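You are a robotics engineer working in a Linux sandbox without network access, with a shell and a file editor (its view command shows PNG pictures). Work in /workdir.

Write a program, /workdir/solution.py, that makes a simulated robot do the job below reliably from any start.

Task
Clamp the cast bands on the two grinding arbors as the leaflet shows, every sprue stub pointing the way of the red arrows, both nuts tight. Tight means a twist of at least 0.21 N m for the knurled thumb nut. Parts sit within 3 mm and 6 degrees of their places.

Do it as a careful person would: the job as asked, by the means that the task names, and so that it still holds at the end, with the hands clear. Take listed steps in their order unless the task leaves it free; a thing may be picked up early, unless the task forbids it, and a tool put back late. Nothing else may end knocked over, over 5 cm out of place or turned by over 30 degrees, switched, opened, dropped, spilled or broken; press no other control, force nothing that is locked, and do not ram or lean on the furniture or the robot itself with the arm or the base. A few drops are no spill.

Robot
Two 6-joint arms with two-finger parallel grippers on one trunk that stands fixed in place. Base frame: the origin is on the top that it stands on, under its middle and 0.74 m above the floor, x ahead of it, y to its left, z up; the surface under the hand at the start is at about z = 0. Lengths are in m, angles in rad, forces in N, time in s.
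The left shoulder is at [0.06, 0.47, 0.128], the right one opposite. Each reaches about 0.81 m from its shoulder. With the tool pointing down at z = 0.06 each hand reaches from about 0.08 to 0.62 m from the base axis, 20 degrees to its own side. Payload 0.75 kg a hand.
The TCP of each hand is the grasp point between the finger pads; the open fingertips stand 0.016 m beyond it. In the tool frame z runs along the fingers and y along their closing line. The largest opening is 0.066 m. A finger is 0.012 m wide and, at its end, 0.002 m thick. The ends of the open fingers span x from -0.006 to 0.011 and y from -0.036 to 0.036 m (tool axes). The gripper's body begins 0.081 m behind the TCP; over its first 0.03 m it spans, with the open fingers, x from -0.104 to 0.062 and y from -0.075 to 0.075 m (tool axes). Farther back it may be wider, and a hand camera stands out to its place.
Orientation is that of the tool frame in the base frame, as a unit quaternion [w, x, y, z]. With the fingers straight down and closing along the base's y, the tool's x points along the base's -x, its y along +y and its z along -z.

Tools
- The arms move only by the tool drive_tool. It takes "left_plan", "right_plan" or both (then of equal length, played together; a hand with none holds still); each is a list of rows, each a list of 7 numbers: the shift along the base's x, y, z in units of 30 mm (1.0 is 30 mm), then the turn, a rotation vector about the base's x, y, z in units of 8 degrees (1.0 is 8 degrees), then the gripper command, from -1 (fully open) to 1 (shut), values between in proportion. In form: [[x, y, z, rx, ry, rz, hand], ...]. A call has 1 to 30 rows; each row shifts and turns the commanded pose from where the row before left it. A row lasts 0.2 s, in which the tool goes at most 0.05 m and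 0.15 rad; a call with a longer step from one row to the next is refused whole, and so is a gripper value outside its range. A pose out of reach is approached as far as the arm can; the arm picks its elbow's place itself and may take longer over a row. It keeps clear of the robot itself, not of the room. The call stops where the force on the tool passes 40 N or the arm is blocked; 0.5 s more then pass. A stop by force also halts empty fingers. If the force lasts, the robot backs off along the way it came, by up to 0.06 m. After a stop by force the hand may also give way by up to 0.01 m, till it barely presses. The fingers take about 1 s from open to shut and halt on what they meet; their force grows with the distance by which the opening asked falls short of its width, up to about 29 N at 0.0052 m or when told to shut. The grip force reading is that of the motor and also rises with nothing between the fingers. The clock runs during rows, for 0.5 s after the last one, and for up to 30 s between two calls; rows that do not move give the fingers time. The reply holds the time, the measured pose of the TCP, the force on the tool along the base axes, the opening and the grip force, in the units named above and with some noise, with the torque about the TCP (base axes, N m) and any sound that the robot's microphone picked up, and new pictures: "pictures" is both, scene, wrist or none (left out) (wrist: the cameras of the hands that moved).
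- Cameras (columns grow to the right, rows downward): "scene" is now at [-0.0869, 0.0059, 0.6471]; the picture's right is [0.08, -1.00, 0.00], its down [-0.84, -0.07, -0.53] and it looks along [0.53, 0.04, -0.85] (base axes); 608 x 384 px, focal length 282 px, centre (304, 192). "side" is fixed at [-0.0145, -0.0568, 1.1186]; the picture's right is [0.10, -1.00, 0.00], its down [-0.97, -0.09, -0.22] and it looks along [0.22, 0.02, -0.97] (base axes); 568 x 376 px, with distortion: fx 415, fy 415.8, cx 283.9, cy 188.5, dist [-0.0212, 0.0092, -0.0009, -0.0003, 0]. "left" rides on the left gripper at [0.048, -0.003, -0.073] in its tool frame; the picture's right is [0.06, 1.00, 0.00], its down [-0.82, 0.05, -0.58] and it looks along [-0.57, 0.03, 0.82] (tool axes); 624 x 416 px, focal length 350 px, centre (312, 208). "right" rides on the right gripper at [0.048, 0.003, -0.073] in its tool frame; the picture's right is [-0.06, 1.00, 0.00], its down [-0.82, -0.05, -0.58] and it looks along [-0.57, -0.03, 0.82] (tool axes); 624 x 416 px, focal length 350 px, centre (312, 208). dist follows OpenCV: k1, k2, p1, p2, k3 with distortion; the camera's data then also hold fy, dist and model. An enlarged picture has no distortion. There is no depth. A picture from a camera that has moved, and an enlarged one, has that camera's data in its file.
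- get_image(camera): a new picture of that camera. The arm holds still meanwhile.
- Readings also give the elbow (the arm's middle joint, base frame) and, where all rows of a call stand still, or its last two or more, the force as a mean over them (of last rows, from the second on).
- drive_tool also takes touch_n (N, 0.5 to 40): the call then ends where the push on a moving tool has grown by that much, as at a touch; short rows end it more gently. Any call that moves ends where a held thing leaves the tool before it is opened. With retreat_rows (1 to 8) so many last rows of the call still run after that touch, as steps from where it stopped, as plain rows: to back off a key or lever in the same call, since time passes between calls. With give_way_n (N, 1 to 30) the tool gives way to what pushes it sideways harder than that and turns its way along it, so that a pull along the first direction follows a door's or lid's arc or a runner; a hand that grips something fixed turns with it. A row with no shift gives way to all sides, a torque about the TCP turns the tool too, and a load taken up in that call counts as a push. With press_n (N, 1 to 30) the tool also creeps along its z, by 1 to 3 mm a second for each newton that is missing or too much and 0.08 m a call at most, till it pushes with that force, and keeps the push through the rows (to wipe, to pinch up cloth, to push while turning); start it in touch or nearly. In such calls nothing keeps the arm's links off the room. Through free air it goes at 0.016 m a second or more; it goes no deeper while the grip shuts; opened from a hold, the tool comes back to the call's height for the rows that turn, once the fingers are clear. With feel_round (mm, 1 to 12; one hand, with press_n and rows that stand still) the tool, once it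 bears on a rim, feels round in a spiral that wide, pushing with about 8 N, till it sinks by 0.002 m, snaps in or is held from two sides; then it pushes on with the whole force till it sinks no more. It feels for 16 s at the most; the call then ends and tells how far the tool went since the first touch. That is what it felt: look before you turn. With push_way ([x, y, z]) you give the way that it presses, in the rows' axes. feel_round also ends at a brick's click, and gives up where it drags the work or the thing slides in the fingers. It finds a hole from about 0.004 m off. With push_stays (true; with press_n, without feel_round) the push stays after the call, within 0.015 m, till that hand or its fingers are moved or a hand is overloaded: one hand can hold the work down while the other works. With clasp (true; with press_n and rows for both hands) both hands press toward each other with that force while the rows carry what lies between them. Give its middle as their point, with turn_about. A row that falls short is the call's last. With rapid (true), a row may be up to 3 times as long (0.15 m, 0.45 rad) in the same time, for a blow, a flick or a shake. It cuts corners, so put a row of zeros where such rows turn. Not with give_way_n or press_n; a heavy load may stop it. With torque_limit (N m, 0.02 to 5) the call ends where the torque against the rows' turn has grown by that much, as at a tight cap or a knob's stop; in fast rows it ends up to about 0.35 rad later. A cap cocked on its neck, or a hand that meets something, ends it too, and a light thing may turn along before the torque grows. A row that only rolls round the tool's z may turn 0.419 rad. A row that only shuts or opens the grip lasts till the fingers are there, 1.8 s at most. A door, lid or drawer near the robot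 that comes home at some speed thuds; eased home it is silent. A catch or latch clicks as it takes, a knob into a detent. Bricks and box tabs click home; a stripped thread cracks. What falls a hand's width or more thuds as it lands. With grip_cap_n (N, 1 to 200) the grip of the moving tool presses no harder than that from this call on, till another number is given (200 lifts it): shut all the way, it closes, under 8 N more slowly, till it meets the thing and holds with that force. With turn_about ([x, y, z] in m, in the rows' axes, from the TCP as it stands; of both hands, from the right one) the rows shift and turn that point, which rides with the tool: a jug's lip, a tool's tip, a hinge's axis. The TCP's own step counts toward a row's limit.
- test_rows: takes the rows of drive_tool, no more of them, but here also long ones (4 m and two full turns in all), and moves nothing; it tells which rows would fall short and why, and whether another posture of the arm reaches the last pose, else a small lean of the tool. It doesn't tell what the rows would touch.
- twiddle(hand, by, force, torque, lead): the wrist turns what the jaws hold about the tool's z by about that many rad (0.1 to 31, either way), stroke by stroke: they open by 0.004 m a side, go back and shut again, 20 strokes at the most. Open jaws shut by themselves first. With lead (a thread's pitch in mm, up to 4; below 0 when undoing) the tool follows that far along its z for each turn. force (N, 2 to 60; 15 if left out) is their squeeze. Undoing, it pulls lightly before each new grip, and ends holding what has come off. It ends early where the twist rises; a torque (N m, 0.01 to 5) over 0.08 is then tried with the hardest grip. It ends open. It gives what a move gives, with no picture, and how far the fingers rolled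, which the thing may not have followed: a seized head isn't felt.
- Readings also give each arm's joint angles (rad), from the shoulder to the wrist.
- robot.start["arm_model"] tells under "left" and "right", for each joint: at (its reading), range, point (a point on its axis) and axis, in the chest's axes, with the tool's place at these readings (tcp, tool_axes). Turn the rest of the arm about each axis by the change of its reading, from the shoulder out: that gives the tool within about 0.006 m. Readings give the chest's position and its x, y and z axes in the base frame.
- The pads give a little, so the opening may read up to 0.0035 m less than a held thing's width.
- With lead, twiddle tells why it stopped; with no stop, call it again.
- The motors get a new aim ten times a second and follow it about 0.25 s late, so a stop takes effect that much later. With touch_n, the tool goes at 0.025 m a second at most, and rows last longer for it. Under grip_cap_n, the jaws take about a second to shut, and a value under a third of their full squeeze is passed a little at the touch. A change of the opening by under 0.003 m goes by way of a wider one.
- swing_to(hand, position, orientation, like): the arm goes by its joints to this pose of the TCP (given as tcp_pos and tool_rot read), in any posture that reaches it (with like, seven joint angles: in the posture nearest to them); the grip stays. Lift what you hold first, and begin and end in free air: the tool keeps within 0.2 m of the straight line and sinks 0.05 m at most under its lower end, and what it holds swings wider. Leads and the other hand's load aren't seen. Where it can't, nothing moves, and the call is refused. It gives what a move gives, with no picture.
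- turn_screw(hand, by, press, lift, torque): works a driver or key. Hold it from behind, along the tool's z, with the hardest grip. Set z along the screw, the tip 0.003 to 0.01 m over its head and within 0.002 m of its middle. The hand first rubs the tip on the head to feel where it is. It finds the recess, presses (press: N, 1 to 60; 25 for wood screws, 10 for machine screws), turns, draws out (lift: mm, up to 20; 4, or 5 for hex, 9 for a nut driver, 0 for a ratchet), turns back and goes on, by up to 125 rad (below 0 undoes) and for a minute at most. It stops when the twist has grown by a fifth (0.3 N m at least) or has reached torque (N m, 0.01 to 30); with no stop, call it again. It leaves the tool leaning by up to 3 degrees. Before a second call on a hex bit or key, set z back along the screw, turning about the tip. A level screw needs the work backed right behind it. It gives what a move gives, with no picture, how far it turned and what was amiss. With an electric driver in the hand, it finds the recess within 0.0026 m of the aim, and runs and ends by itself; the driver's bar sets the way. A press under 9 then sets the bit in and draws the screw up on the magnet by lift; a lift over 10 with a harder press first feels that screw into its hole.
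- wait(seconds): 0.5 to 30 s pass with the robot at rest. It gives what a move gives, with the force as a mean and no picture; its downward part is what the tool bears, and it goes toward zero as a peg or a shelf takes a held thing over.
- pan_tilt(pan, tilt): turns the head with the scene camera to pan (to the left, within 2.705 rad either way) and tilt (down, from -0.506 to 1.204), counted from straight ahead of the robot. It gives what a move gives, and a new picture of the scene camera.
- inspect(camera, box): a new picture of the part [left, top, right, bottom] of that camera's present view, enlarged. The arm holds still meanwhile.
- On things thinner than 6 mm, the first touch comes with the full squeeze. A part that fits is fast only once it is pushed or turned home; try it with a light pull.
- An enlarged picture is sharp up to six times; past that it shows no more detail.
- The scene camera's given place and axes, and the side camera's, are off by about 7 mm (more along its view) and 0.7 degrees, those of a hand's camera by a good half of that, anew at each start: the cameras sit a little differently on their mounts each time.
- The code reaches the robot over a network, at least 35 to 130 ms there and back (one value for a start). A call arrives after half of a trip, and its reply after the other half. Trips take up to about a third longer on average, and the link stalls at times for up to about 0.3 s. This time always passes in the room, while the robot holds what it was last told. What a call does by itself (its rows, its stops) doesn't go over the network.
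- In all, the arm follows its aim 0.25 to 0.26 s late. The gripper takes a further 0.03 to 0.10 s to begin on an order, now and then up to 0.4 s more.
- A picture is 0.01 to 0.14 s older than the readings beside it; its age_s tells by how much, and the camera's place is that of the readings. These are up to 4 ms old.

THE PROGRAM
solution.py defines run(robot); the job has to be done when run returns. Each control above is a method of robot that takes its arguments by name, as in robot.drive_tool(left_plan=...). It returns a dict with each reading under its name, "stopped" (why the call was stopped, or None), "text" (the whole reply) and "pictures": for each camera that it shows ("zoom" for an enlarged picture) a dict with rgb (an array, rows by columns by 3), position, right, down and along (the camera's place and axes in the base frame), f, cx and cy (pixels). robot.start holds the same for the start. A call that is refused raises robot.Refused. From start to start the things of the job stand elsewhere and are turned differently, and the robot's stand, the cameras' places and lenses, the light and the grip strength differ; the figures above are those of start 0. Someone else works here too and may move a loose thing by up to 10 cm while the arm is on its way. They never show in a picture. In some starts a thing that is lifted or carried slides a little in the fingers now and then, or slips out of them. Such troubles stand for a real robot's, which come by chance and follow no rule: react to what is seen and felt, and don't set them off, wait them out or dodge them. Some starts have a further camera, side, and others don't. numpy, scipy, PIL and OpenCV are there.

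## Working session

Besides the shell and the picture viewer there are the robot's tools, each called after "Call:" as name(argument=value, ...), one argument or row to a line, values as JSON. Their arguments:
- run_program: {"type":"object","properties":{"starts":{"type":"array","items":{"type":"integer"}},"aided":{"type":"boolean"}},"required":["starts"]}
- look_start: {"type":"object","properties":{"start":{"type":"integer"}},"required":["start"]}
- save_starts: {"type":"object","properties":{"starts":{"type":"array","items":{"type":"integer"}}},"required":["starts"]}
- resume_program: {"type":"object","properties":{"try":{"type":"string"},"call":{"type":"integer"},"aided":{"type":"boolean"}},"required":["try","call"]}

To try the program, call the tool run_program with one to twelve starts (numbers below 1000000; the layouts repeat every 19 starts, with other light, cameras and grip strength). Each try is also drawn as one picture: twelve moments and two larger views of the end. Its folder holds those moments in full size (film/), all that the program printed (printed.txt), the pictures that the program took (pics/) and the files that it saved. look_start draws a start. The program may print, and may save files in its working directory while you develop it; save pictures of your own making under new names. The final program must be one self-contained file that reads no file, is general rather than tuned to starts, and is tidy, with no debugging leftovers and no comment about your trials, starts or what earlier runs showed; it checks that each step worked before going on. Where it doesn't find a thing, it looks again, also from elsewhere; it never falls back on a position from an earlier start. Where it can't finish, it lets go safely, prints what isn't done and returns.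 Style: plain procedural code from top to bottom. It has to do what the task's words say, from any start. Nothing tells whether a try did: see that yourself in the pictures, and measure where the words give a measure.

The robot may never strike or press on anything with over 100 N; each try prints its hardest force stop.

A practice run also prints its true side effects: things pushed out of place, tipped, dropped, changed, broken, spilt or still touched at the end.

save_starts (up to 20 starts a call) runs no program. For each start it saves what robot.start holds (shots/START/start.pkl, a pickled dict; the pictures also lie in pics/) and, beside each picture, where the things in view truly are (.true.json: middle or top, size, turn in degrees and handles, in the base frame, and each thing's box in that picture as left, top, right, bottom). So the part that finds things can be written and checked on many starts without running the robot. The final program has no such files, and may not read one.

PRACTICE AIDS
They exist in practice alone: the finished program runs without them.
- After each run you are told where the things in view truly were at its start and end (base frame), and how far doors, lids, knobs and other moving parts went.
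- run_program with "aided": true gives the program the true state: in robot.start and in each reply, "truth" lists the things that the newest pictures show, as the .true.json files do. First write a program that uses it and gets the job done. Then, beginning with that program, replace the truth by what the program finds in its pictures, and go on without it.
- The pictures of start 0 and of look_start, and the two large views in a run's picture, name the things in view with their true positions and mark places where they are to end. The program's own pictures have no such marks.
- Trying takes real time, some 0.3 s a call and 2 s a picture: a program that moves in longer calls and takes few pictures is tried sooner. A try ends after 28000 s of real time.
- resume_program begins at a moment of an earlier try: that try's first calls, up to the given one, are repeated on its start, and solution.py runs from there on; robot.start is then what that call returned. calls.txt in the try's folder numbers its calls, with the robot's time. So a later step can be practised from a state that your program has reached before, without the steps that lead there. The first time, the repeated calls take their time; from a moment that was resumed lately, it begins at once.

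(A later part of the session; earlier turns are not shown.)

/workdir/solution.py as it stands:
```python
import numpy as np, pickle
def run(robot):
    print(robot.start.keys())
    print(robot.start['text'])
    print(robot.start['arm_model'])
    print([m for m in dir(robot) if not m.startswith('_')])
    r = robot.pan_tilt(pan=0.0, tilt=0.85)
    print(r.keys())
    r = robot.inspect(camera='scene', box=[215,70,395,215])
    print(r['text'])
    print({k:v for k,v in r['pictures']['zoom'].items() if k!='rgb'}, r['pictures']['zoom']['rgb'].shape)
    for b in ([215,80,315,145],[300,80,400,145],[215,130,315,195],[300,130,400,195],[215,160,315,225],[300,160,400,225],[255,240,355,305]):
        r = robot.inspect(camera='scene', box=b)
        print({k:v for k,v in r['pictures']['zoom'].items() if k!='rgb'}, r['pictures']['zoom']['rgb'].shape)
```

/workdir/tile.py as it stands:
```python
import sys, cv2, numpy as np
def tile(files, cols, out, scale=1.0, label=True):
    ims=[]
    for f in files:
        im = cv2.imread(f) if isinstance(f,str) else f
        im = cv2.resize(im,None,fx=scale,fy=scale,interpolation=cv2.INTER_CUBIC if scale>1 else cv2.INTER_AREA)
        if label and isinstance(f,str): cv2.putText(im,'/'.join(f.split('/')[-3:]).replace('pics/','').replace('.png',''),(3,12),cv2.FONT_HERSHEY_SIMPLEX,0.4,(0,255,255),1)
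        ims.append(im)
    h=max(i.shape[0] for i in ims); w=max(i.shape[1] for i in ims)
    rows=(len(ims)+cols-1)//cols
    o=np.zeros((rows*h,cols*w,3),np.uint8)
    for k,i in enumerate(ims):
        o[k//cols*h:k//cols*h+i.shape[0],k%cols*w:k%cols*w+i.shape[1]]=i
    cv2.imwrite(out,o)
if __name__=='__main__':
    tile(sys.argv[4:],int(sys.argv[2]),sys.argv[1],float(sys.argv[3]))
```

View /workdir/v/a.png

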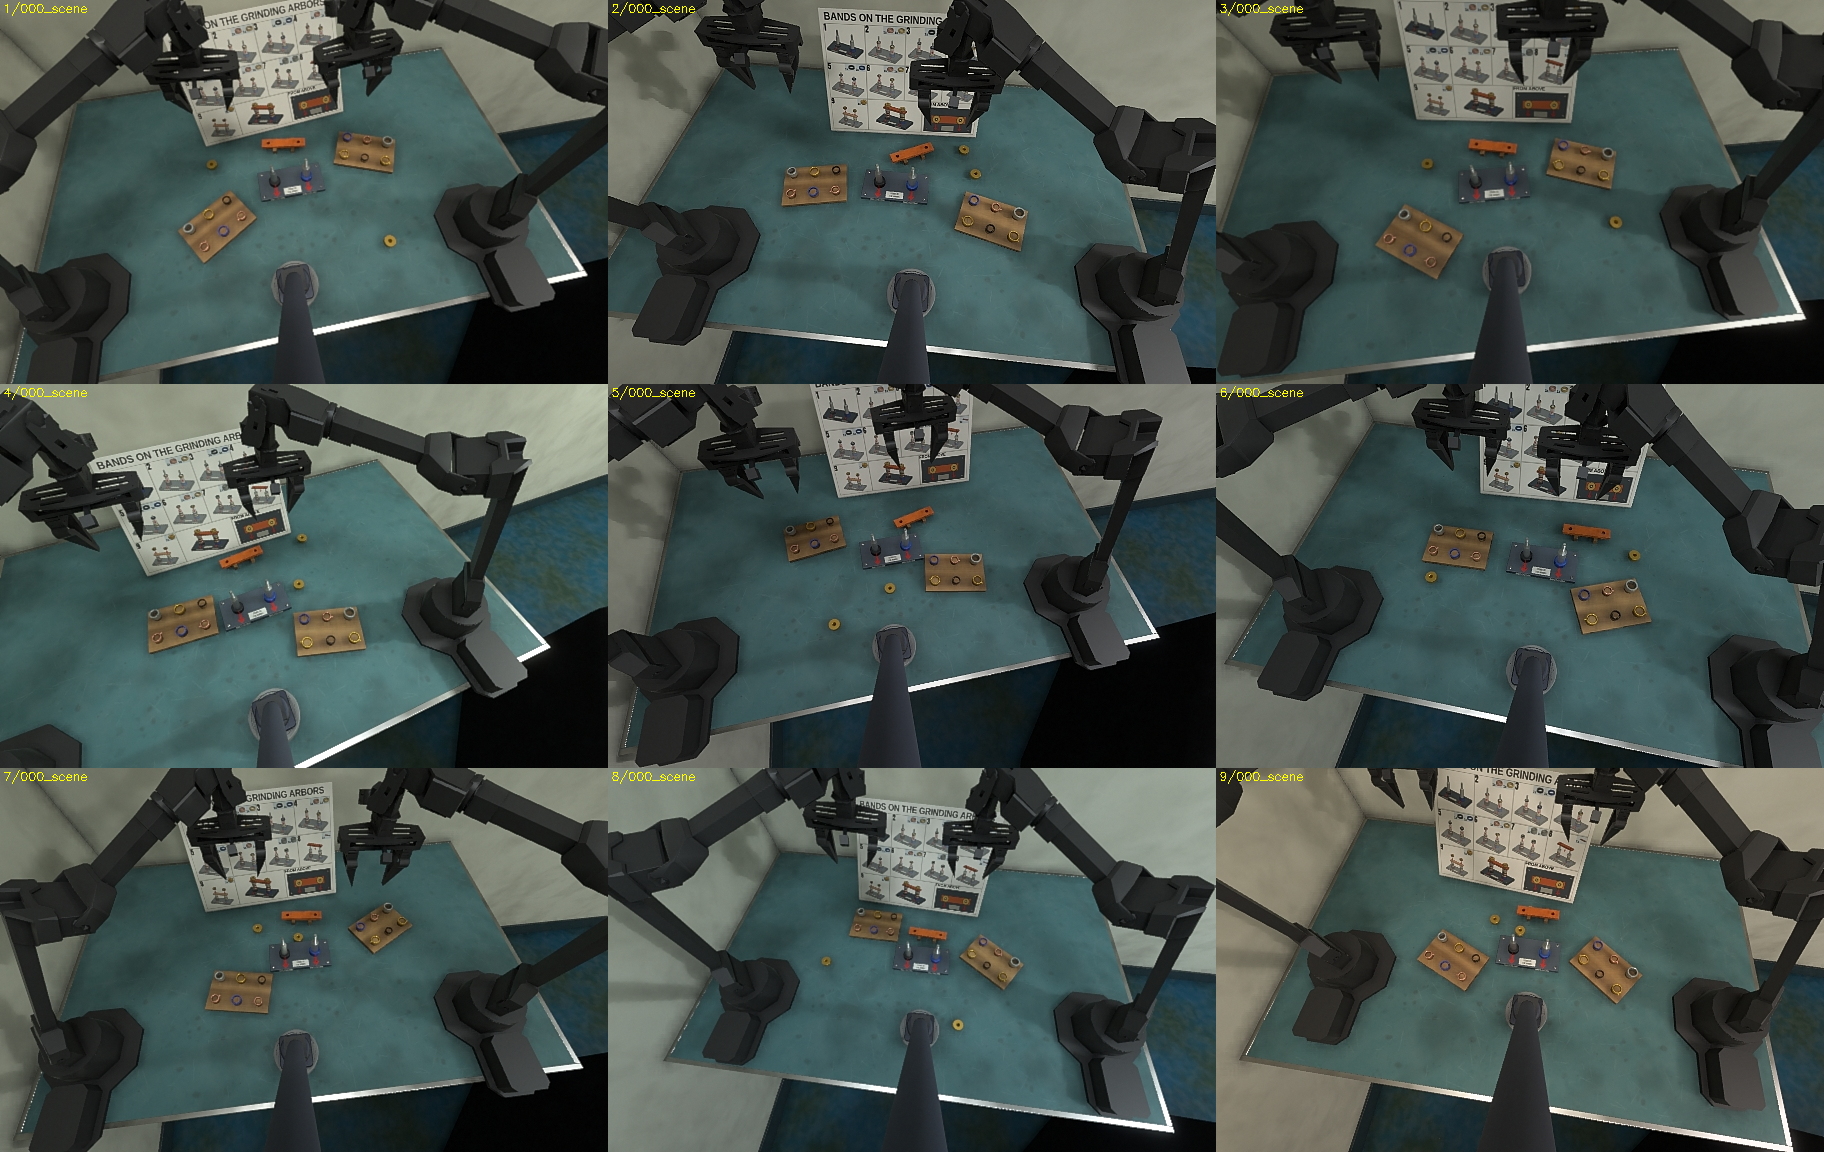

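View /workdir/v/b.png

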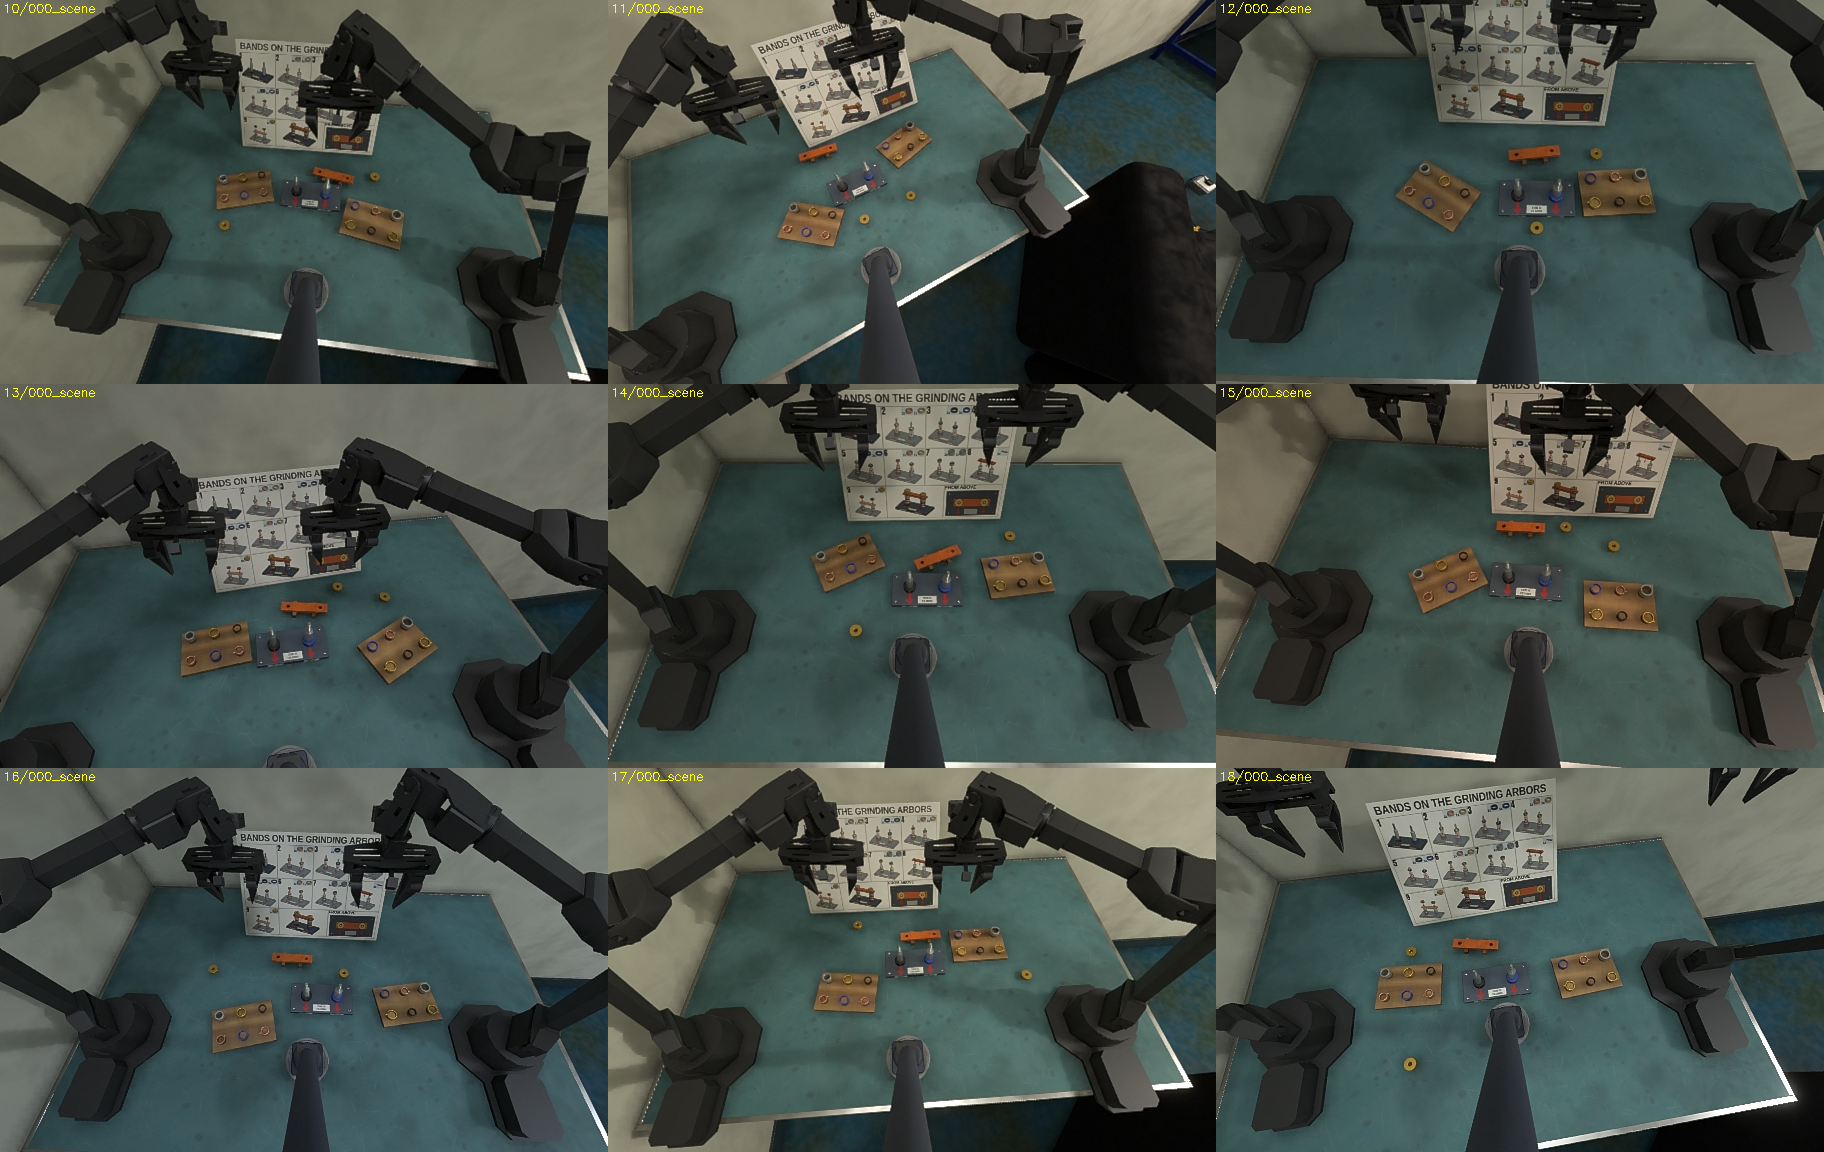

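```bash
cd /workdir; python3 - <<'EOF'
import json,pickle,glob,numpy as np
seen={}
for s in range(19):
    th={}
    for f in glob.glob(f'shots/{s}/pics/*.true.json'):
        d=json.load(open(f))
        for t in d['things']:
            th[(t['name'],tuple(t['centre']))]=t
            if t['name'] not in seen: seen[t['name']]=t
        if set(d)-{'time_s','things'}: print(d.keys())
    print(s,' '.join(f"{k[0].split()[1][:3] if 'band' in k[0] else k[0][:3]}({k[1][0]:.3f},{k[1][1]:.3f}|{v['yaw']:.0f})" for k,v in th.items() if 'band' in k[0]))
for k,v in seen.items(): print(v)
for s in range(19):
    st=pickle.load(open(f'shots/{s}/start.pkl','rb'))
    print(s,[(k,p['rgb'].shape[:2],p['f'],p['cx'],p['cy'],p.get('dist')) for k,p in st['pictures'].items() if k!='side'], st['pictures']['scene']['position'])
EOF
```

```text
0 ros(0.169,0.377|-57) ros(0.154,0.271|97) yel(0.222,0.317|21) yel(0.267,-0.106|64) yel(0.233,-0.214|-142) ros(0.307,-0.179|-118)
1 ros(0.128,0.192|-17) ros(0.185,0.102|137) yel(0.208,0.181|61) yel(0.312,-0.190|58) yel(0.268,-0.294|-148) ros(0.345,-0.267|-124)
2 ros(0.210,0.319|-39) ros(0.229,0.214|115) yel(0.279,0.280|39) yel(0.181,-0.117|66) yel(0.151,-0.227|-140) ros(0.224,-0.189|-116)
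3 ros(0.097,0.247|-83) ros(0.038,0.159|71) yel(0.119,0.170|-5) yel(0.244,-0.146|60) yel(0.203,-0.253|-146) ros(0.279,-0.223|-122)
4 ros(0.260,0.198|-54) ros(0.251,0.092|100) yel(0.317,0.142|24) yel(0.119,-0.116|64) yel(0.086,-0.225|-142) ros(0.160,-0.189|-118)
5 ros(0.313,0.223|-42) ros(0.325,0.117|112) yel(0.380,0.179|36) yel(0.147,-0.131|69) yel(0.125,-0.242|-137) ros(0.194,-0.200|-113)
6 ros(0.240,0.285|-48) ros(0.242,0.178|106) yel(0.303,0.234|30) yel(0.133,-0.111|101) yel(0.171,-0.218|-105) ros(0.209,-0.145|-81)
7 ros(0.156,0.189|-60) ros(0.135,0.085|94) yel(0.206,0.127|18) yel(0.280,-0.250|111) yel(0.336,-0.349|-95) ros(0.361,-0.271|-71)
8 ros(0.298,0.232|-51) ros(0.294,0.126|103) yel(0.357,0.179|27) yel(0.244,-0.134|44) yel(0.177,-0.226|-162) ros(0.258,-0.217|-138)
9 ros(0.114,0.273|-74) ros(0.069,0.177|80) yel(0.148,0.201|4) yel(0.164,-0.129|42) yel(0.093,-0.218|-164) ros(0.175,-0.212|-140)
10 ros(0.221,0.253|-33) ros(0.250,0.151|121) yel(0.294,0.220|45) yel(0.180,-0.097|69) yel(0.157,-0.209|-137) ros(0.227,-0.166|-113)
11 ros(0.214,0.186|-87) ros(0.149,0.102|67) yel(0.231,0.108|-9) yel(0.286,-0.187|97) yel(0.319,-0.296|-109) ros(0.361,-0.226|-85)
12 ros(0.172,0.248|-80) ros(0.117,0.157|74) yel(0.198,0.172|-2) yel(0.151,-0.159|84) yel(0.157,-0.273|-122) ros(0.214,-0.214|-98)
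13 ros(0.255,0.195|-45) ros(0.262,0.089|109) yel(0.319,0.148|33) yel(0.173,-0.246|104) yel(0.219,-0.350|-102) ros(0.252,-0.276|-78)
14 ros(0.193,0.200|-23) ros(0.239,0.104|131) yel(0.270,0.180|55) yel(0.169,-0.208|88) yel(0.182,-0.321|-118) ros(0.235,-0.258|-94)
15 ros(0.105,0.231|-18) ros(0.160,0.140|136) yel(0.184,0.218|60) yel(0.093,-0.141|81) yel(0.093,-0.255|-125) ros(0.153,-0.199|-101)
16 ros(0.043,0.214|-37) ros(0.066,0.110|117) yel(0.114,0.177|41) yel(0.121,-0.216|90) yel(0.138,-0.328|-116) ros(0.189,-0.264|-92)
17 ros(0.163,0.212|-56) ros(0.150,0.107|98) yel(0.218,0.153|22) yel(0.284,-0.171|80) yel(0.283,-0.285|-126) ros(0.344,-0.230|-102)
18 ros(0.115,0.288|-54) ros(0.105,0.182|100) yel(0.171,0.231|24) yel(0.073,-0.163|83) yel(0.078,-0.277|-123) ros(0.135,-0.219|-99)
{'name': 'cast rose gold band', 'centre': [0.169, 0.377, 0.024], 'size': [0.026, 0.021, 0.006], 'yaw': -57.0, 'tilt': 0, 'foot_top_z': [0.021, 0.028], 'box': [120, 201, 129, 209]}
{'name': 'blue spacer', 'centre': [0.161, 0.324, 0.024], 'size': [0.025, 0.024, 0.006], 'yaw': 150.0, 'tilt': 0, 'foot_top_z': [0.021, 0.027], 'box': [139, 205, 149, 214]}
{'name': 'small clamp collar', 'centre': [0.227, 0.371, 0.028], 'size': [0.024, 0.022, 0.014], 'yaw': -32.0, 'tilt': 0, 'foot_top_z': [0.021, 0.035], 'box': [125, 179, 135, 188]}
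{'name': 'cast yellow gold band', 'centre': [0.222, 0.317, 0.024], 'size': [0.029, 0.025, 0.006], 'yaw': 21.0, 'tilt': 0, 'foot_top_z': [0.021, 0.028], 'box': [146, 182, 155, 193]}
{'name': 'black spacer', 'centre': [0.213, 0.262, 0.024], 'size': [0.021, 0.02, 0.006], 'yaw': 174.0, 'tilt': 0, 'foot_top_z': [0.021, 0.027], 'box': [166, 188, 174, 196]}
{'name': 'large clamp collar', 'centre': [0.292, -0.23, 0.028], 'size': [0.027, 0.026, 0.014], 'yaw': 89.0, 'tilt': 0, 'foot_top_z': [0.021, 0.035], 'box': [348, 175, 359, 185]}
{'name': 'orange bridge bar', 'centre': [0.327, 0.179, 0.018], 'size': [0.12, 0.026, 0.008], 'yaw': -91.0, 'tilt': 0, 'foot_top_z': [0.014, 0.022], 'box': [184, 148, 228, 162]}
{'name': 'knurled thumb nut', 'centre': [0.326, 0.052, 0.008], 'size': [0.028, 0.027, 0.016], 'yaw': -29.0, 'tilt': 0, 'foot_top_z': [0.0, 0.016], 'box': [247, 155, 257, 166]}
{'name': 'left ring board', 'centre': [0.19, 0.32, 0.012], 'size': [0.16, 0.11, 0.024], 'yaw': -97.0, 'tilt': 0, 'foot_top_z': [0.0, 0.025], 'box': [114, 175, 183, 226]}
{'name': 'right ring board', 'centre': [0.318, -0.254, 0.012], 'size': [0.16, 0.11, 0.024], 'yaw': -112.0, 'tilt': 0, 'foot_top_z': [0.0, 0.025], 'box': [360, 145, 451, 225]}
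{'name': 'wooden rest', 'centre': [0.37, 0.034, 0.007], 'size': [0.09, 0.044, 0.014], 'yaw': -63.0, 'tilt': 0, 'foot_top_z': [0.0, 0.014], 'box': [331, 129, 341, 146]}
{'name': 'leaflet', 'centre': [0.466, 0.002, 0.133], 'size': [0.42, 0.193, 0.265], 'yaw': -91.0, 'tilt': 0, 'foot_top_z': [0.0, 0.265], 'box': [319, -4, 543, 207]}
0 [('scene', (384, 608), 282.5, 304.0, 192.0, None), ('right', (416, 624), 350.4, 312.0, 208.0, None), ('left', (416, 624), 350.4, 312.0, 208.0, None)] [-0.0869  0.0059  0.6471]
1 [('scene', (384, 608), 277.1, 304.0, 192.0, None), ('right', (416, 624), 350.4, 312.0, 208.0, None), ('left', (416, 624), 350.4, 312.0, 208.0, None)] [-0.0954 -0.0122  0.6399]
2 [('scene', (384, 608), 286.9, 304.0, 192.0, None), ('right', (416, 624), 350.4, 312.0, 208.0, None), ('left', (416, 624), 350.4, 312.0, 208.0, None)] [-0.0905  0.006   0.6414]
3 [('scene', (384, 608), 289.4, 304.0, 192.0, None), ('right', (416, 624), 350.4, 312.0, 208.0, None), ('left', (416, 624), 350.4, 312.0, 208.0, None)] [-0.097  -0.0068  0.638 ]
4 [('scene', (384, 608), 282.1, 304.0, 192.0, None), ('right', (416, 624), 350.4, 312.0, 208.0, None), ('left', (416, 624), 350.4, 312.0, 208.0, None)] [-0.0912 -0.0289  0.6485]
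5 [('scene', (384, 608), 257.8, 304.0, 192.0, None), ('right', (416, 624), 350.4, 312.0, 208.0, None), ('left', (416, 624), 350.4, 312.0, 208.0, None)] [-0.099  -0.012   0.6369]
6 [('scene', (384, 608), 295.3, 304.0, 192.0, None), ('right', (416, 624), 350.4, 312.0, 208.0, None), ('left', (416, 624), 350.4, 312.0, 208.0, None)] [-0.0948  0.0128  0.6405]
7 [('scene', (384, 608), 260.6, 304.0, 192.0, None), ('right', (416, 624), 350.4, 312.0, 208.0, None), ('left', (416, 624), 350.4, 312.0, 208.0, None)] [-0.0912 -0.0082  0.6431]
8 [('scene', (384, 608), 228.7, 304.0, 192.0, None), ('right', (416, 624), 350.4, 312.0, 208.0, None), ('left', (416, 624), 350.4, 312.0, 208.0, None)] [-0.0954  0.0083  0.6394]
9 [('scene', (384, 608), 252.1, 304.0, 192.0, None), ('right', (416, 624), 350.4, 312.0, 208.0, None), ('left', (416, 624), 350.4, 312.0, 208.0, None)] [-0.1019  0.009   0.6345]
10 [('scene', (384, 608), 251.6, 304.0, 192.0, None), ('right', (416, 624), 350.4, 312.0, 208.0, None), ('left', (416, 624), 350.4, 312.0, 208.0, None)] [-0.0895  0.0091  0.6448]
11 [('scene', (384, 608), 234.1, 304.0, 192.0, None), ('right', (416, 624), 350.4, 312.0, 208.0, None), ('left', (416, 624), 350.4, 312.0, 208.0, None)] [-0.1022 -0.0291  0.6391]
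12 [('scene', (384, 608), 302.9, 304.0, 192.0, None), ('right', (416, 624), 350.4, 312.0, 208.0, None), ('left', (416, 624), 350.4, 312.0, 208.0, None)] [-0.0975  0.0014  0.6373]
13 [('scene', (384, 608), 293.7, 304.0, 192.0, None), ('right', (416, 624), 350.4, 312.0, 208.0, None), ('left', (416, 624), 350.4, 312.0, 208.0, None)] [-0.0783 -0.0118  0.6582]
14 [('scene', (384, 608), 281.4, 304.0, 192.0, None), ('right', (416, 624), 350.4, 312.0, 208.0, None), ('left', (416, 624), 350.4, 312.0, 208.0, None)] [-0.0947  0.0011  0.6395]
15 [('scene', (384, 608), 290.8, 304.0, 192.0, None), ('right', (416, 624), 350.4, 312.0, 208.0, None), ('left', (416, 624), 350.4, 312.0, 208.0, None)] [-0.0973  0.0053  0.6376]
16 [('scene', (384, 608), 241.8, 304.0, 192.0, None), ('right', (416, 624), 350.4, 312.0, 208.0, None), ('left', (416, 624), 350.4, 312.0, 208.0, None)] [-0.089   0.0021  0.6448]
17 [('scene', (384, 608), 251.1, 304.0, 192.0, None), ('right', (416, 624), 350.4, 312.0, 208.0, None), ('left', (416, 624), 350.4, 312.0, 208.0, None)] [-0.0899 -0.0052  0.644 ]
18 [('scene', (384, 608), 258.6, 304.0, 192.0, None), ('right', (416, 624), 350.4, 312.0, 208.0, None), ('left', (416, 624), 350.4, 312.0, 208.0, None)] [-0.0989 -0.0087  0.6367]
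```

```bash
cd /workdir; cat > lib0.py <<'EOF'
import numpy as np, pickle, cv2
from scipy.spatial.transform import Rotation as Rot
np.set_printoptions(precision=4, suppress=True, linewidth=200)
DOWN = np.array([[-1.,0,0],[0,1,0],[0,0,-1]])
def rz(a): return Rot.from_rotvec([0,0,a]).as_matrix()
def pose(r,h):
    q=r[h+'_tool_rot']
    return np.array(r[h+'_tcp_pos'],float), Rot.from_quat([q[1],q[2],q[3],q[0]]).as_matrix()
def rows(dp,dr,g,step=0.03,rs=0.13,n=None,hold=0):
    n=n or max(1,int(np.ceil(max(np.linalg.norm(dp)/step,np.linalg.norm(dr)/rs))))
    return [list(map(float,list(np.array(dp)/n/0.03)+list(np.degrees(dr)/n/8)+[g]))]*n+[[0,0,0,0,0,0,g]]*hold
LOG=[]
def log(tag,r):
    LOG.append((tag,r)); return r
def show(tag,r,h):
    p,R=pose(r,h)
    print(tag,'t',r['time_s'],p,np.degrees(Rot.from_matrix(R@DOWN.T).as_rotvec()).round(2),'F',r[h+'_contact_force'],'T',r[h+'_ft_torque'],'gap',r[h+'_finger_gap'],r[h+'_grip_force'],r['stopped'])
def go(robot,r,h,p,R,g,**kw):
    p0,R0=pose(r,h)
    return robot.drive_tool(**{h+'_plan':rows(np.array(p)-p0,Rot.from_matrix(R@R0.T).as_rotvec(),g)},**kw)
EOF
cat lib0.py > solution.py; cat >> solution.py <<'EOF'
def run(robot):
    r=robot.start; h='left'
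    show('start',r,h)
    r=go(robot,r,h,[0.24,0.06,0.2],DOWN,-1,pictures='wrist'); show('go',r,h); print(r['text']); log('a',r)
    for i in range(3):
        r=robot.drive_tool(left_plan=[[0,0,0,0,0,0,-1]]*2); show('zero',r,h)
    for d in ([1,0,0],[1,0,0],[1,0,0],[1,0,0],[-1,0,0],[-1,0,0],[-1,0,0],[-1,0,0],[0,1,0],[0,1,0],[0,1,0],[0,-1,0],[0,-1,0],[0,-1,0],[0,0,1],[0,0,1],[0,0,1],[0,0,-1],[0,0,-1],[0,0,-1]):
        r=robot.drive_tool(left_plan=rows(np.array(d)*0.002,np.zeros(3),-1)); show(str(d),r,h)
    r=go(robot,r,h,[0.22,0.04,0.14],DOWN,-1,pictures='both'); show('go',r,h); log('b',r)
    r=log('z',robot.inspect(camera='left',box=[156,0,468,208]))
    r=robot.pan_tilt(pan=0.1,tilt=0.95)
    r=log('z',robot.inspect(camera='scene',box=[220,100,400,260]))
    r=go(robot,r,h,[0.19,0.32,0.14],DOWN,-1); show('go',r,h)
    r=go(robot,r,h,[0.17,0.32,0.08],DOWN,-1,pictures='wrist'); show('go',r,h); log('c',r)
    r=log('z',robot.inspect(camera='left',box=[156,0,468,208]))
    r=robot.drive_tool(left_plan=[[0,0,0,0,0,0,0.3]]*3,pictures='wrist'); show('grip',r,h); log('c',r)
    r=robot.drive_tool(left_plan=[[0,0,0,0,0,0,1]]*3,pictures='wrist'); show('grip',r,h); log('c',r)
    r=log('z',robot.inspect(camera='left',box=[234,70,390,174]))
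    r=robot.drive_tool(left_plan=[[0,0,0,0,0,0,-1]]*3); show('grip',r,h); log('c',r)
    r=go(robot,r,h,[0.30,0.25,0.16],DOWN,-1); show('go',r,h)
    r=go(robot,r,h,[0.30,0.12,0.10],DOWN,-1,pictures='wrist'); show('go',r,h); log('c',r)
    r=log('z',robot.inspect(camera='left',box=[0,0,312,208]))
    pickle.dump(LOG,open('log.pkl','wb'))
EOF
```

```text
(no output)
```

Call:
run_program(
  starts=[0],
  aided=true,
)

```text
start 0: the program crashed; ended at 26 s after 28 calls; force stops 0; side effects: none; picture: runs/003_start0/film.png
truly, at the start (base frame, m): cast rose gold band middle [0.169, 0.377, 0.024], turned -57.0 degrees; blue spacer middle [0.161, 0.324, 0.024], turned 150.0 degrees; cast rose gold band middle [0.154, 0.271, 0.024], turned 97.0 degrees; small clamp collar middle [0.227, 0.371, 0.028], turned -32.0 degrees; cast yellow gold band middle [0.222, 0.317, 0.024], turned 21.0 degrees; black spacer middle [0.213, 0.262, 0.024], turned 174.0 degrees; cast yellow gold band middle [0.267, -0.106, 0.024], turned 64.0 degrees; black spacer middle [0.25, -0.16, 0.024], turned 11.0 degrees; cast yellow gold band middle [0.233, -0.214, 0.024], turned -142.0 degrees; blue spacer middle [0.323, -0.124, 0.024], turned -65.0 degrees; cast rose gold band middle [0.307, -0.179, 0.024], turned -118.0 degrees; large clamp collar middle [0.292, -0.23, 0.028], turned 89.0 degrees; orange bridge bar middle [0.327, 0.179, 0.018], turned -91.0 degrees; knurled thumb nut middle [0.326, 0.052, 0.008], turned -29.0 degrees; knurled thumb nut middle [0.133, -0.158, 0.008], turned -95.0 degrees; left ring board middle [0.19, 0.32, 0.012], turned -97.0 degrees
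truly, at the end (base frame, m): cast rose gold band middle [0.169, 0.377, 0.024], turned -57.0 degrees; blue spacer middle [0.161, 0.324, 0.024], turned 150.0 degrees; cast rose gold band middle [0.154, 0.271, 0.024], turned 97.0 degrees; small clamp collar middle [0.227, 0.371, 0.028], turned -32.0 degrees; cast yellow gold band middle [0.222, 0.317, 0.024], turned 21.0 degrees; black spacer middle [0.213, 0.262, 0.024], turned 174.0 degrees; cast yellow gold band middle [0.267, -0.106, 0.024], turned 64.0 degrees; black spacer middle [0.25, -0.16, 0.024], turned 11.0 degrees; cast yellow gold band middle [0.233, -0.214, 0.024], turned -142.0 degrees; blue spacer middle [0.323, -0.124, 0.024], turned -65.0 degrees; cast rose gold band middle [0.307, -0.179, 0.024], turned -118.0 degrees; large clamp collar middle [0.292, -0.23, 0.028], turned 89.0 degrees; orange bridge bar middle [0.327, 0.179, 0.018], turned -91.0 degrees; knurled thumb nut middle [0.326, 0.052, 0.008], turned -29.0 degrees; knurled thumb nut middle [0.133, -0.158, 0.008], turned -95.0 degrees; wooden rest middle [0.327, 0.179, 0.007], turned -91.0 degrees
0.1 None
[-1, 0, 0] t 11.3 [0.2459 0.0609 0.1972] [ 1.03 -0.57  0.11] F [0.4, -2.5, 0.8] T [0.11, 0.13, 0.01] gap 0.0657 0.1 None
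[-1, 0, 0] t 12.1 [0.2455 0.0607 0.1972] [ 1.03 -0.57  0.  ] F [2.3, -4.7, 2.0] T [0.11, 0.08, -0.1] gap 0.0657 0.1 None
[-1, 0, 0] t 13.0 [0.243  0.0593 0.1972] [ 0.92 -0.57  0.  ] F [4.5, -9.4, 4.6] T [0.15, 0.07, -0.12] gap 0.0657 0.0 None
[0, 1, 0] t 13.8 [0.2426 0.0607 0.1947] [ 1.26 -0.46  0.  ] F [5.0, -10.8, 3.8] T [0.07, 0.1, -0.05] gap 0.0657 0.0 None
[0, 1, 0] t 14.6 [0.2417 0.0625 0.1925] [ 1.49 -0.34  0.  ] F [5.9, -14.4, 3.7] T [0.12, 0.08, -0.03] gap 0.0657 0.0 None
[0, 1, 0] t 15.4 [0.241  0.0642 0.1929] [ 1.49 -0.34  0.  ] F [5.4, -14.7, 3.7] T [0.12, 0.13, -0.02] gap 0.0657 0.1 None
[0, -1, 0] t 16.2 [0.241  0.0643 0.1929] [ 1.49 -0.34  0.  ] F [2.3, -4.7, 0.0] T [0.02, 0.03, -0.03] gap 0.0657 0.1 None
[0, -1, 0] t 17.1 [0.2409 0.0644 0.1931] [ 1.49 -0.34  0.  ] F [-2.5, 7.4, -5.9] T [-0.16, 0.03, -0.08] gap 0.0657 0.2 None
[0, -1, 0] t 17.9 [0.2416 0.0632 0.1961] [ 1.26 -0.46  0.  ] F [-3.9, 11.9, -5.2] T [-0.16, 0.01, -0.08] gap 0.0657 0.0 None
[0, 0, 1] t 18.7 [0.2414 0.0633 0.1974] [ 1.26 -0.46  0.  ] F [-4.4, 10.2, -5.8] T [-0.11, -0.01, -0.14] gap 0.0657 0.1 None
[0, 0, 1] t 19.6 [0.2411 0.0627 0.1996] [ 1.26 -0.46  0.  ] F [-4.1, 11.6, -6.5] T [-0.15, 0.0, -0.14] gap 0.0657 0.1 None
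[0, 0, 1] t 20.4 [0.2411 0.063  0.2017] [ 1.26 -0.46  0.  ] F [-4.3, 10.6, -5.4] T [-0.17, -0.03, -0.12] gap 0.0657 0.0 None
[0, 0, -1] t 21.2 [0.2414 0.0623 0.2019] [ 1.03 -0.57  0.  ] F [-0.1, 2.3, 0.6] T [0.13, 0.11, -0.11] gap 0.0657 0.1 None
[0, 0, -1] t 22.1 [0.2421 0.0609 0.2016] [ 0.57 -0.8   0.  ] F [3.4, -5.0, 4.3] T [0.13, 0.07, -0.06] gap 0.0657 0.0 None
[0, 0, -1] t 22.9 [0.2419 0.0609 0.1997] [ 0.69 -0.69  0.  ] F [2.6, -4.7, 4.9] T [0.13, 0.1, -0.04] gap 0.0657 0.1 None
go t 24.1 [0.221  0.0409 0.1436] [-0.23 -0.69 -0.11] F [1.5, -0.9, 4.2] T [0.13, -0.03, -0.13] gap 0.0657 0.0 None
Traceback (most recent call last):
  File "solution.py", line 33, in run
    r=go(robot,r,h,[0.19,0.32,0.14],DOWN,-1); show('go',r,h)
  File "solution.py", line 19, in go
    p0,R0=pose(r,h)
          ~~~~^^^^^
  File "solution.py", line 7, in pose
    q=r[h+'_tool_rot']
      ~^^^^^^^^^^^^^^^
KeyError: 'left_tool_rot'
```

```bash
cd /workdir; head -40 runs/003_start0/printed.txt; ls runs/003_start0/pics; python3 tile.py v/a.png 2 1.3 runs/003_start0/pics/00[1-9]*.png
```

```text
start t 0.0 [0.3857 0.3816 0.2517] [ 0.34  1.15 -0.11] F [-0.3, -0.1, 0.8] T [0.0, 0.0, 0.05] gap 0.0657 0.0 None
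go t 3.0 [0.2411 0.065  0.1961] [ 0.92 -0.34 -0.11] F [-4.1, 11.7, -4.6] T [0.01, 0.08, -0.07] gap 0.0657 0.0 None
time_s: 3.0
left_tcp_pos: [0.2411, 0.065, 0.1961]
left_tool_rot: [0.003, 0.001, 1.0, 0.008]
left_contact_force: [-4.1, 11.7, -4.6]
left_ft_torque: [0.01, 0.08, -0.07]
left_finger_gap: 0.0657
left_grip_force: 0.0
left_joint angles: [1.155, 0.304, 0.0, 1.271, -0.01, 1.581, 1.152]
left_elbow: [0.1198, 0.3397, 0.3961]
right_tcp_pos: [0.3006, -0.4693, 0.3244]
right_tool_rot: [-0.007, -0.004, 1.0, -0.001]
right_contact_force: [1.4, 0.8, 0.1]
right_ft_torque: [-0.02, 0.09, 0.01]
right_finger_gap: 0.0658
right_grip_force: 0.2
right_joint angles: [0.003, -0.333, 0.0, 1.588, -0.002, 1.902, -0.005]
right_elbow: [0.0198, -0.4721, 0.4312]
left joints allow a turn about the tool's z of: [4.189, -1.745]
chest position: [-0.0001, -0.0002, 0.1279]
chest axes: [[1.0, 0.0, 0.0], [0.0, 1.0, 0.0], [0.0, 0.0, 1.0]]
head pan, tilt: [0.08, 1.011]
zero t 4.0 [0.242  0.0647 0.1964] [ 0.92 -0.46  0.  ] F [-4.5, 10.6, -4.1] T [0.11, 0.12, -0.09] gap 0.0657 0.0 None
zero t 5.1 [0.242  0.0646 0.1965] [ 0.92 -0.57  0.  ] F [-4.0, 10.2, -4.0] T [0.06, 0.09, -0.1] gap 0.0657 0.0 None
zero t 6.1 [0.242  0.0644 0.1967] [ 0.8  -0.57  0.  ] F [-3.0, 9.3, -4.1] T [0.01, 0.11, -0.1] gap 0.0657 0.0 None
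[1, 0, 0] t 7.1 [0.2428 0.0631 0.197 ] [ 0.8  -0.57  0.  ] F [-5.1, 11.5, -6.4] T [-0.15, 0.02, 0.02] gap 0.0657 0.0 None
[1, 0, 0] t 8.0 [0.2433 0.0626 0.1973] [ 1.03 -0.57  0.  ] F [-5.4, 13.2, -5.5] T [-0.14, 0.02, 0.02] gap 0.0657 0.1 None
[1, 0, 0] t 8.8 [0.2436 0.0616 0.1975] [ 1.03 -0.57  0.  ] F [-6.9, 12.1, -5.7] T [-0.18, -0.01, 0.12] gap 0.0657 0.0 None
[1, 0, 0] t 9.6 [0.2456 0.0612 0.1971] [ 1.03 -0.57  0.11] F [-6.0, 11.4, -5.2] T [-0.11, 0.0, 0.11] gap 0.0657 0.0 None
[-1, 0, 0] t 10.4 [0.2458 0.061  0.1972] [ 1.03 -0.57  0.11] F [-3.3, 8.0, -3.2] T [-0.04, 0.01, 0.06] gap 0.0657 0.1 None
[-1, 0, 0] t 11.3 [0.2459 0.0609 0.1972] [ 1.03 -0.57  0.11] F [0.4, -2.5, 0.8] T [0.11, 0.13, 0.01] gap 0.0657 0.1 None
[-1, 0, 0] t 12.1 [0.2455 0.0607 0.1972] [ 1.03 -0.57  0.  ] F [2.3, -4.7, 2.0] T [0.11, 0.08, -0.1] gap 0.0657 0.1 None
[-1, 0, 0] t 13.0 [0.243  0.0593 0.1972] [ 0.92 -0.57  0.  ] F [4.5, -9.4, 4.6] T [0.15, 0.07, -0.12] gap 0.0657 0.0 None
[0, 1, 0] t 13.8 [0.2426 0.0607 0.1947] [ 1.26 -0.46  0.  ] F [5.0, -10.8, 3.8] T [0.07, 0.1, -0.05] gap 0.0657 0.0 None
[0, 1, 0] t 14.6 [0.2417 0.0625 0.1925] [ 1.49 -0.34  0.  ] F [5.9, -14.4, 3.7] T [0.12, 0.08, -0.03] gap 0.0657 0.0 None
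[0, 1, 0] t 15.4 [0.241  0.0642 0.1929] [ 1.49 -0.34  0.  ] F [5.4, -14.7, 3.7] T [0.12, 0.13, -0.02] gap 0.0657 0.1 None
[0, -1, 0] t 16.2 [0.241  0.0643 0.1929] [ 1.49 -0.34  0.  ] F [2.3, -4.7, 0.0] T [0.02, 0.03, -0.03] gap 0.0657 0.1 None
[0, -1, 0] t 17.1 [0.2409 0.0644 0.1931] [ 1.49 -0.34  0.  ] F [-2.5, 7.4, -5.9] T [-0.16, 0.03, -0.08] gap 0.0657 0.2 None
[0, -1, 0] t 17.9 [0.2416 0.0632 0.1961] [ 1.26 -0.46  0.  ] F [-3.9, 11.9, -5.2] T [-0.16, 0.01, -0.08] gap 0.0657 0.0 None
000_left.json
000_left.png
000_right.json
000_right.png
000_scene.json
000_scene.png
000_side.json
000_side.png
001_left.json
001_left.png
029_left.json
029_left.png
029_scene.json
029_scene.png
030_zoom.json
030_zoom.png
031_scene.json
031_scene.png
032_zoom.json
032_zoom.png
```

View /workdir/v/a.png

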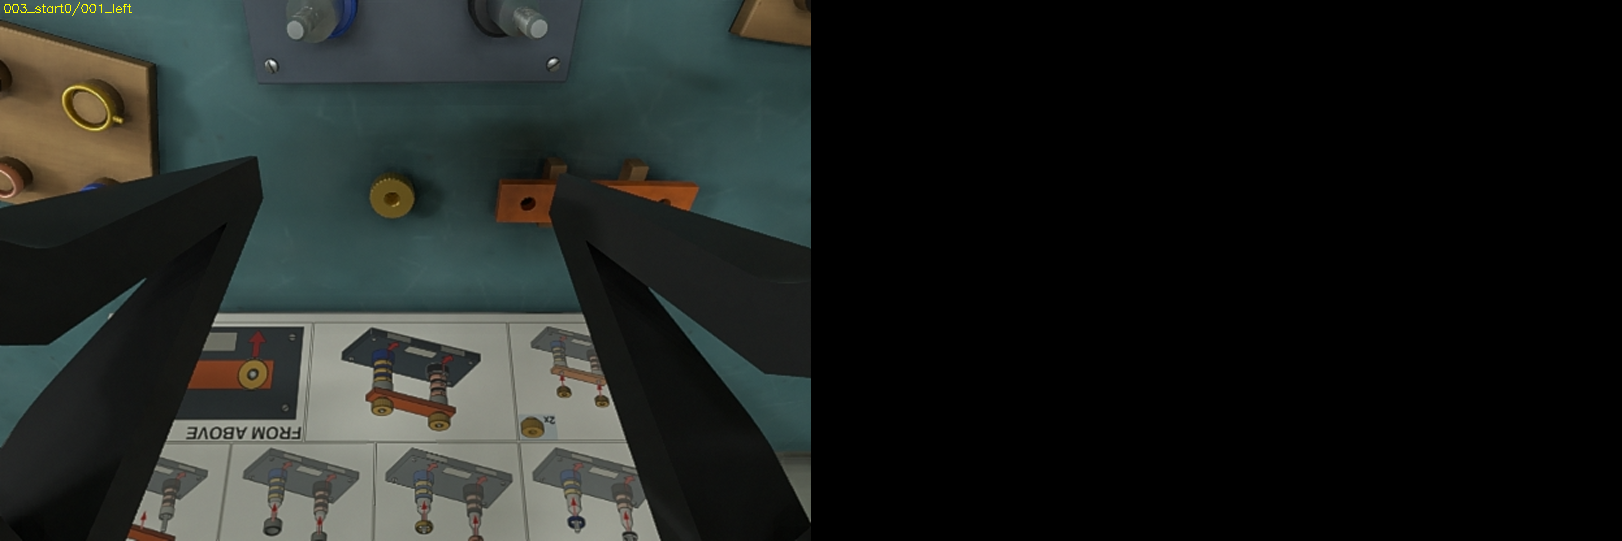

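```bash
cd /workdir; python3 tile.py v/a.png 2 1.3 runs/003_start0/pics/{029_left,029_scene,030_zoom,032_zoom}.png
```

```text
(no output)
```

View /workdir/v/a.png

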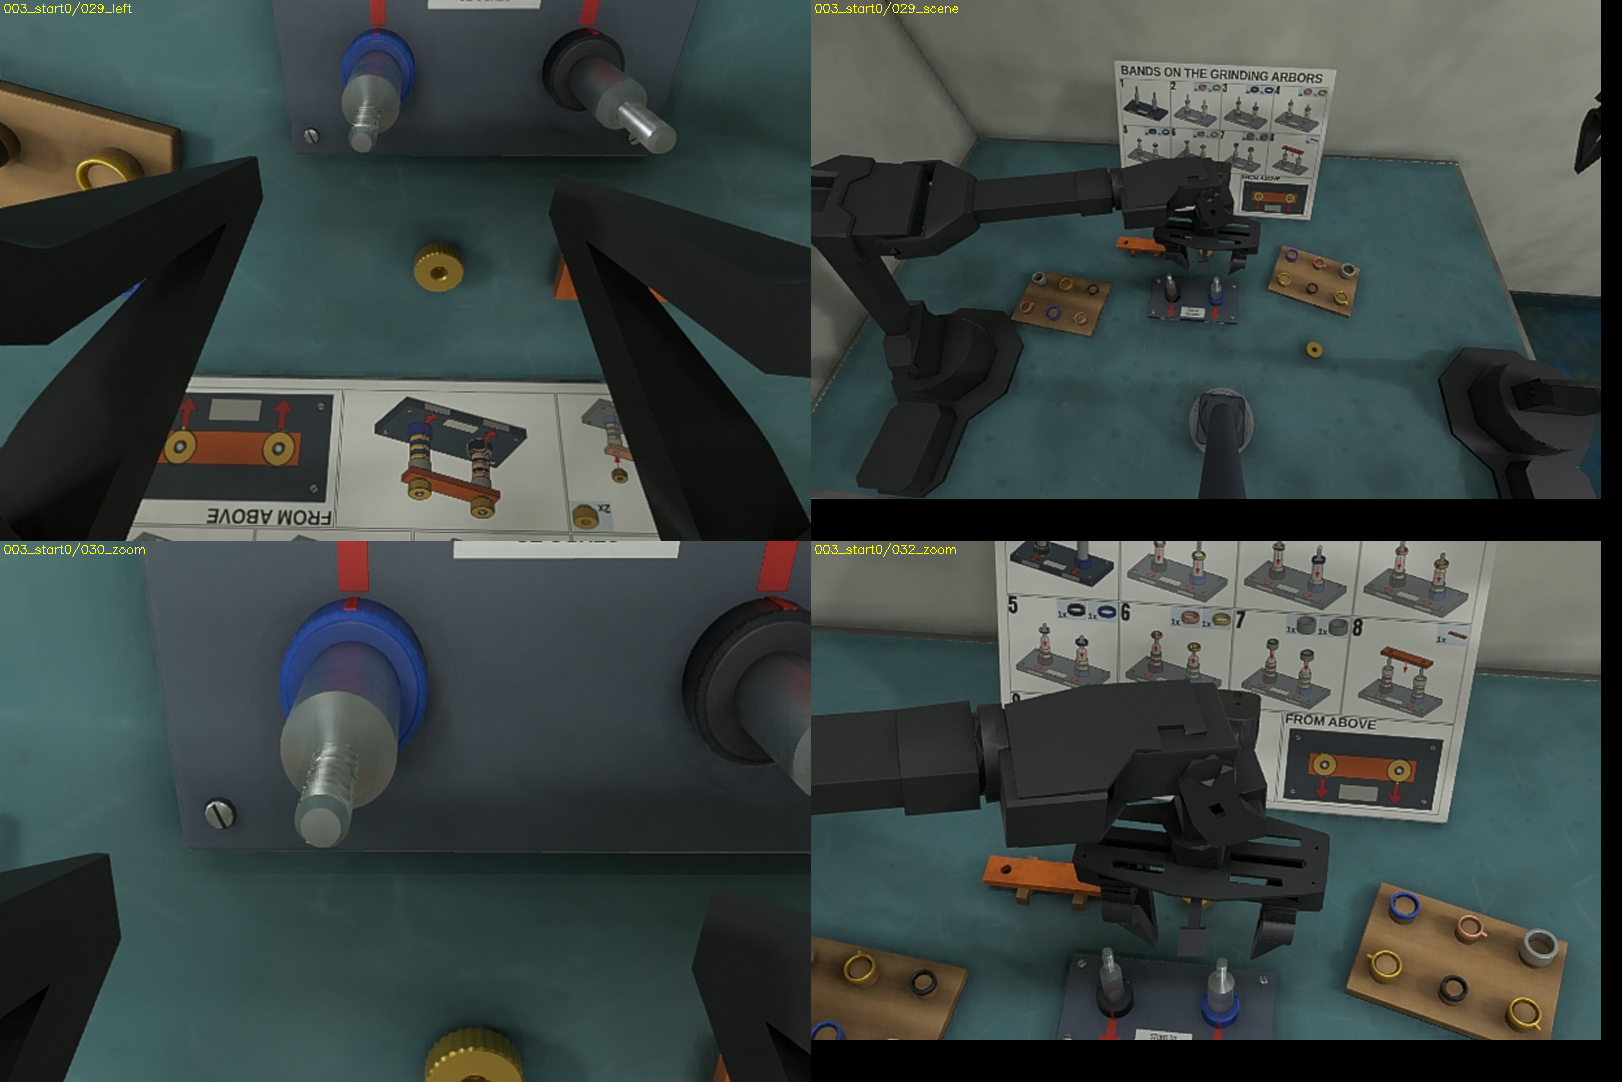

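```bash
cd /workdir; cat >> lib0.py <<'EOF'
CMD={}
LAST={}
def init(robot):
    LAST.update(robot.start)
    for h in ('left','right'): CMD[h]=pose(robot.start,h)+(-1,)
def mv(robot,h,p=None,R=None,g=None,tag='',hold=0,n=None,**kw):
    p0,R0,g0=CMD[h]
    p=p0 if p is None else np.array(p,float); R=R0 if R is None else R; g=g0 if g is None else g
    r=robot.drive_tool(**{h+'_plan':rows(p-p0,Rot.from_matrix(R@R0.T).as_rotvec(),g,hold=hold,n=n)},**kw)
    CMD[h]=(p,R,g); LAST.update(r); r['cmd']=CMD[h]; r['hand']=h
    log(tag,r); show(tag,r,h)
    extra=[l for l in r['text'].split('\n') if not l.startswith(('left','right','chest','head','time'))]
    if extra: print(extra)
    return r
def zoom(robot,cam,box,tag='z'):
    r=robot.inspect(camera=cam,box=[int(b) for b in box]); r['hand']=cam; r['read']={k:v for k,v in LAST.items() if k not in('pictures','truth')}; return log(tag,r)
def yaw(a): return rz(np.radians(a))@DOWN
EOF
cat lib0.py > solution.py; cat >> solution.py <<'EOF'
def run(robot):
    init(robot); log('start',robot.start)
    h='left'
    log('head',robot.pan_tilt(pan=0.1,tilt=1.1))
    zoom(robot,'scene',[255,165,355,229])
    mv(robot,h,[0.17,0.32,0.14],yaw(0))
    mv(robot,h,[0.17,0.32,0.075],tag='board',pictures='wrist')
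    zoom(robot,h,[156,0,468,208])
    zoom(robot,h,[156,120,468,328])
    for g in (0,0.3,0.6,1):
        mv(robot,h,g=g,tag='grip',hold=2,pictures='wrist')
    zoom(robot,h,[260,95,364,165])
    mv(robot,h,g=-1,hold=2)
    mv(robot,h,[0.17,0.3,0.16])
    mv(robot,h,[0.26,0.16,0.16])
    mv(robot,h,[0.28,0.17,0.09],tag='bar',pictures='wrist')
    zoom(robot,h,[156,60,468,268])
    mv(robot,h,[0.22,0.1,0.18])
    c=np.array([0.205,0.04,0])
    for a,back,z in ((0,0.06,0.16),(0,0.06,0.2),(-30,0.06,0.16),(-60,0.06,0.16),(-90,0.06,0.16),(-135,0.06,0.16),(-180,0.04,0.16),(-90,0.06,0.2),(0,0.06,0.16),(45,0.06,0.16),(90,0.06,0.16),(0,0.04,0.14)):
        R=yaw(a)
        mv(robot,h,c+R[:,0]*back+[0,0,z],R,tag='plate',pictures='wrist')
    zoom(robot,h,[156,0,468,208])
    mv(robot,h,[0.25,0.35,0.2],yaw(0))
    pickle.dump(LOG,open('log.pkl','wb'))
EOF
```

```text
(no output)
```

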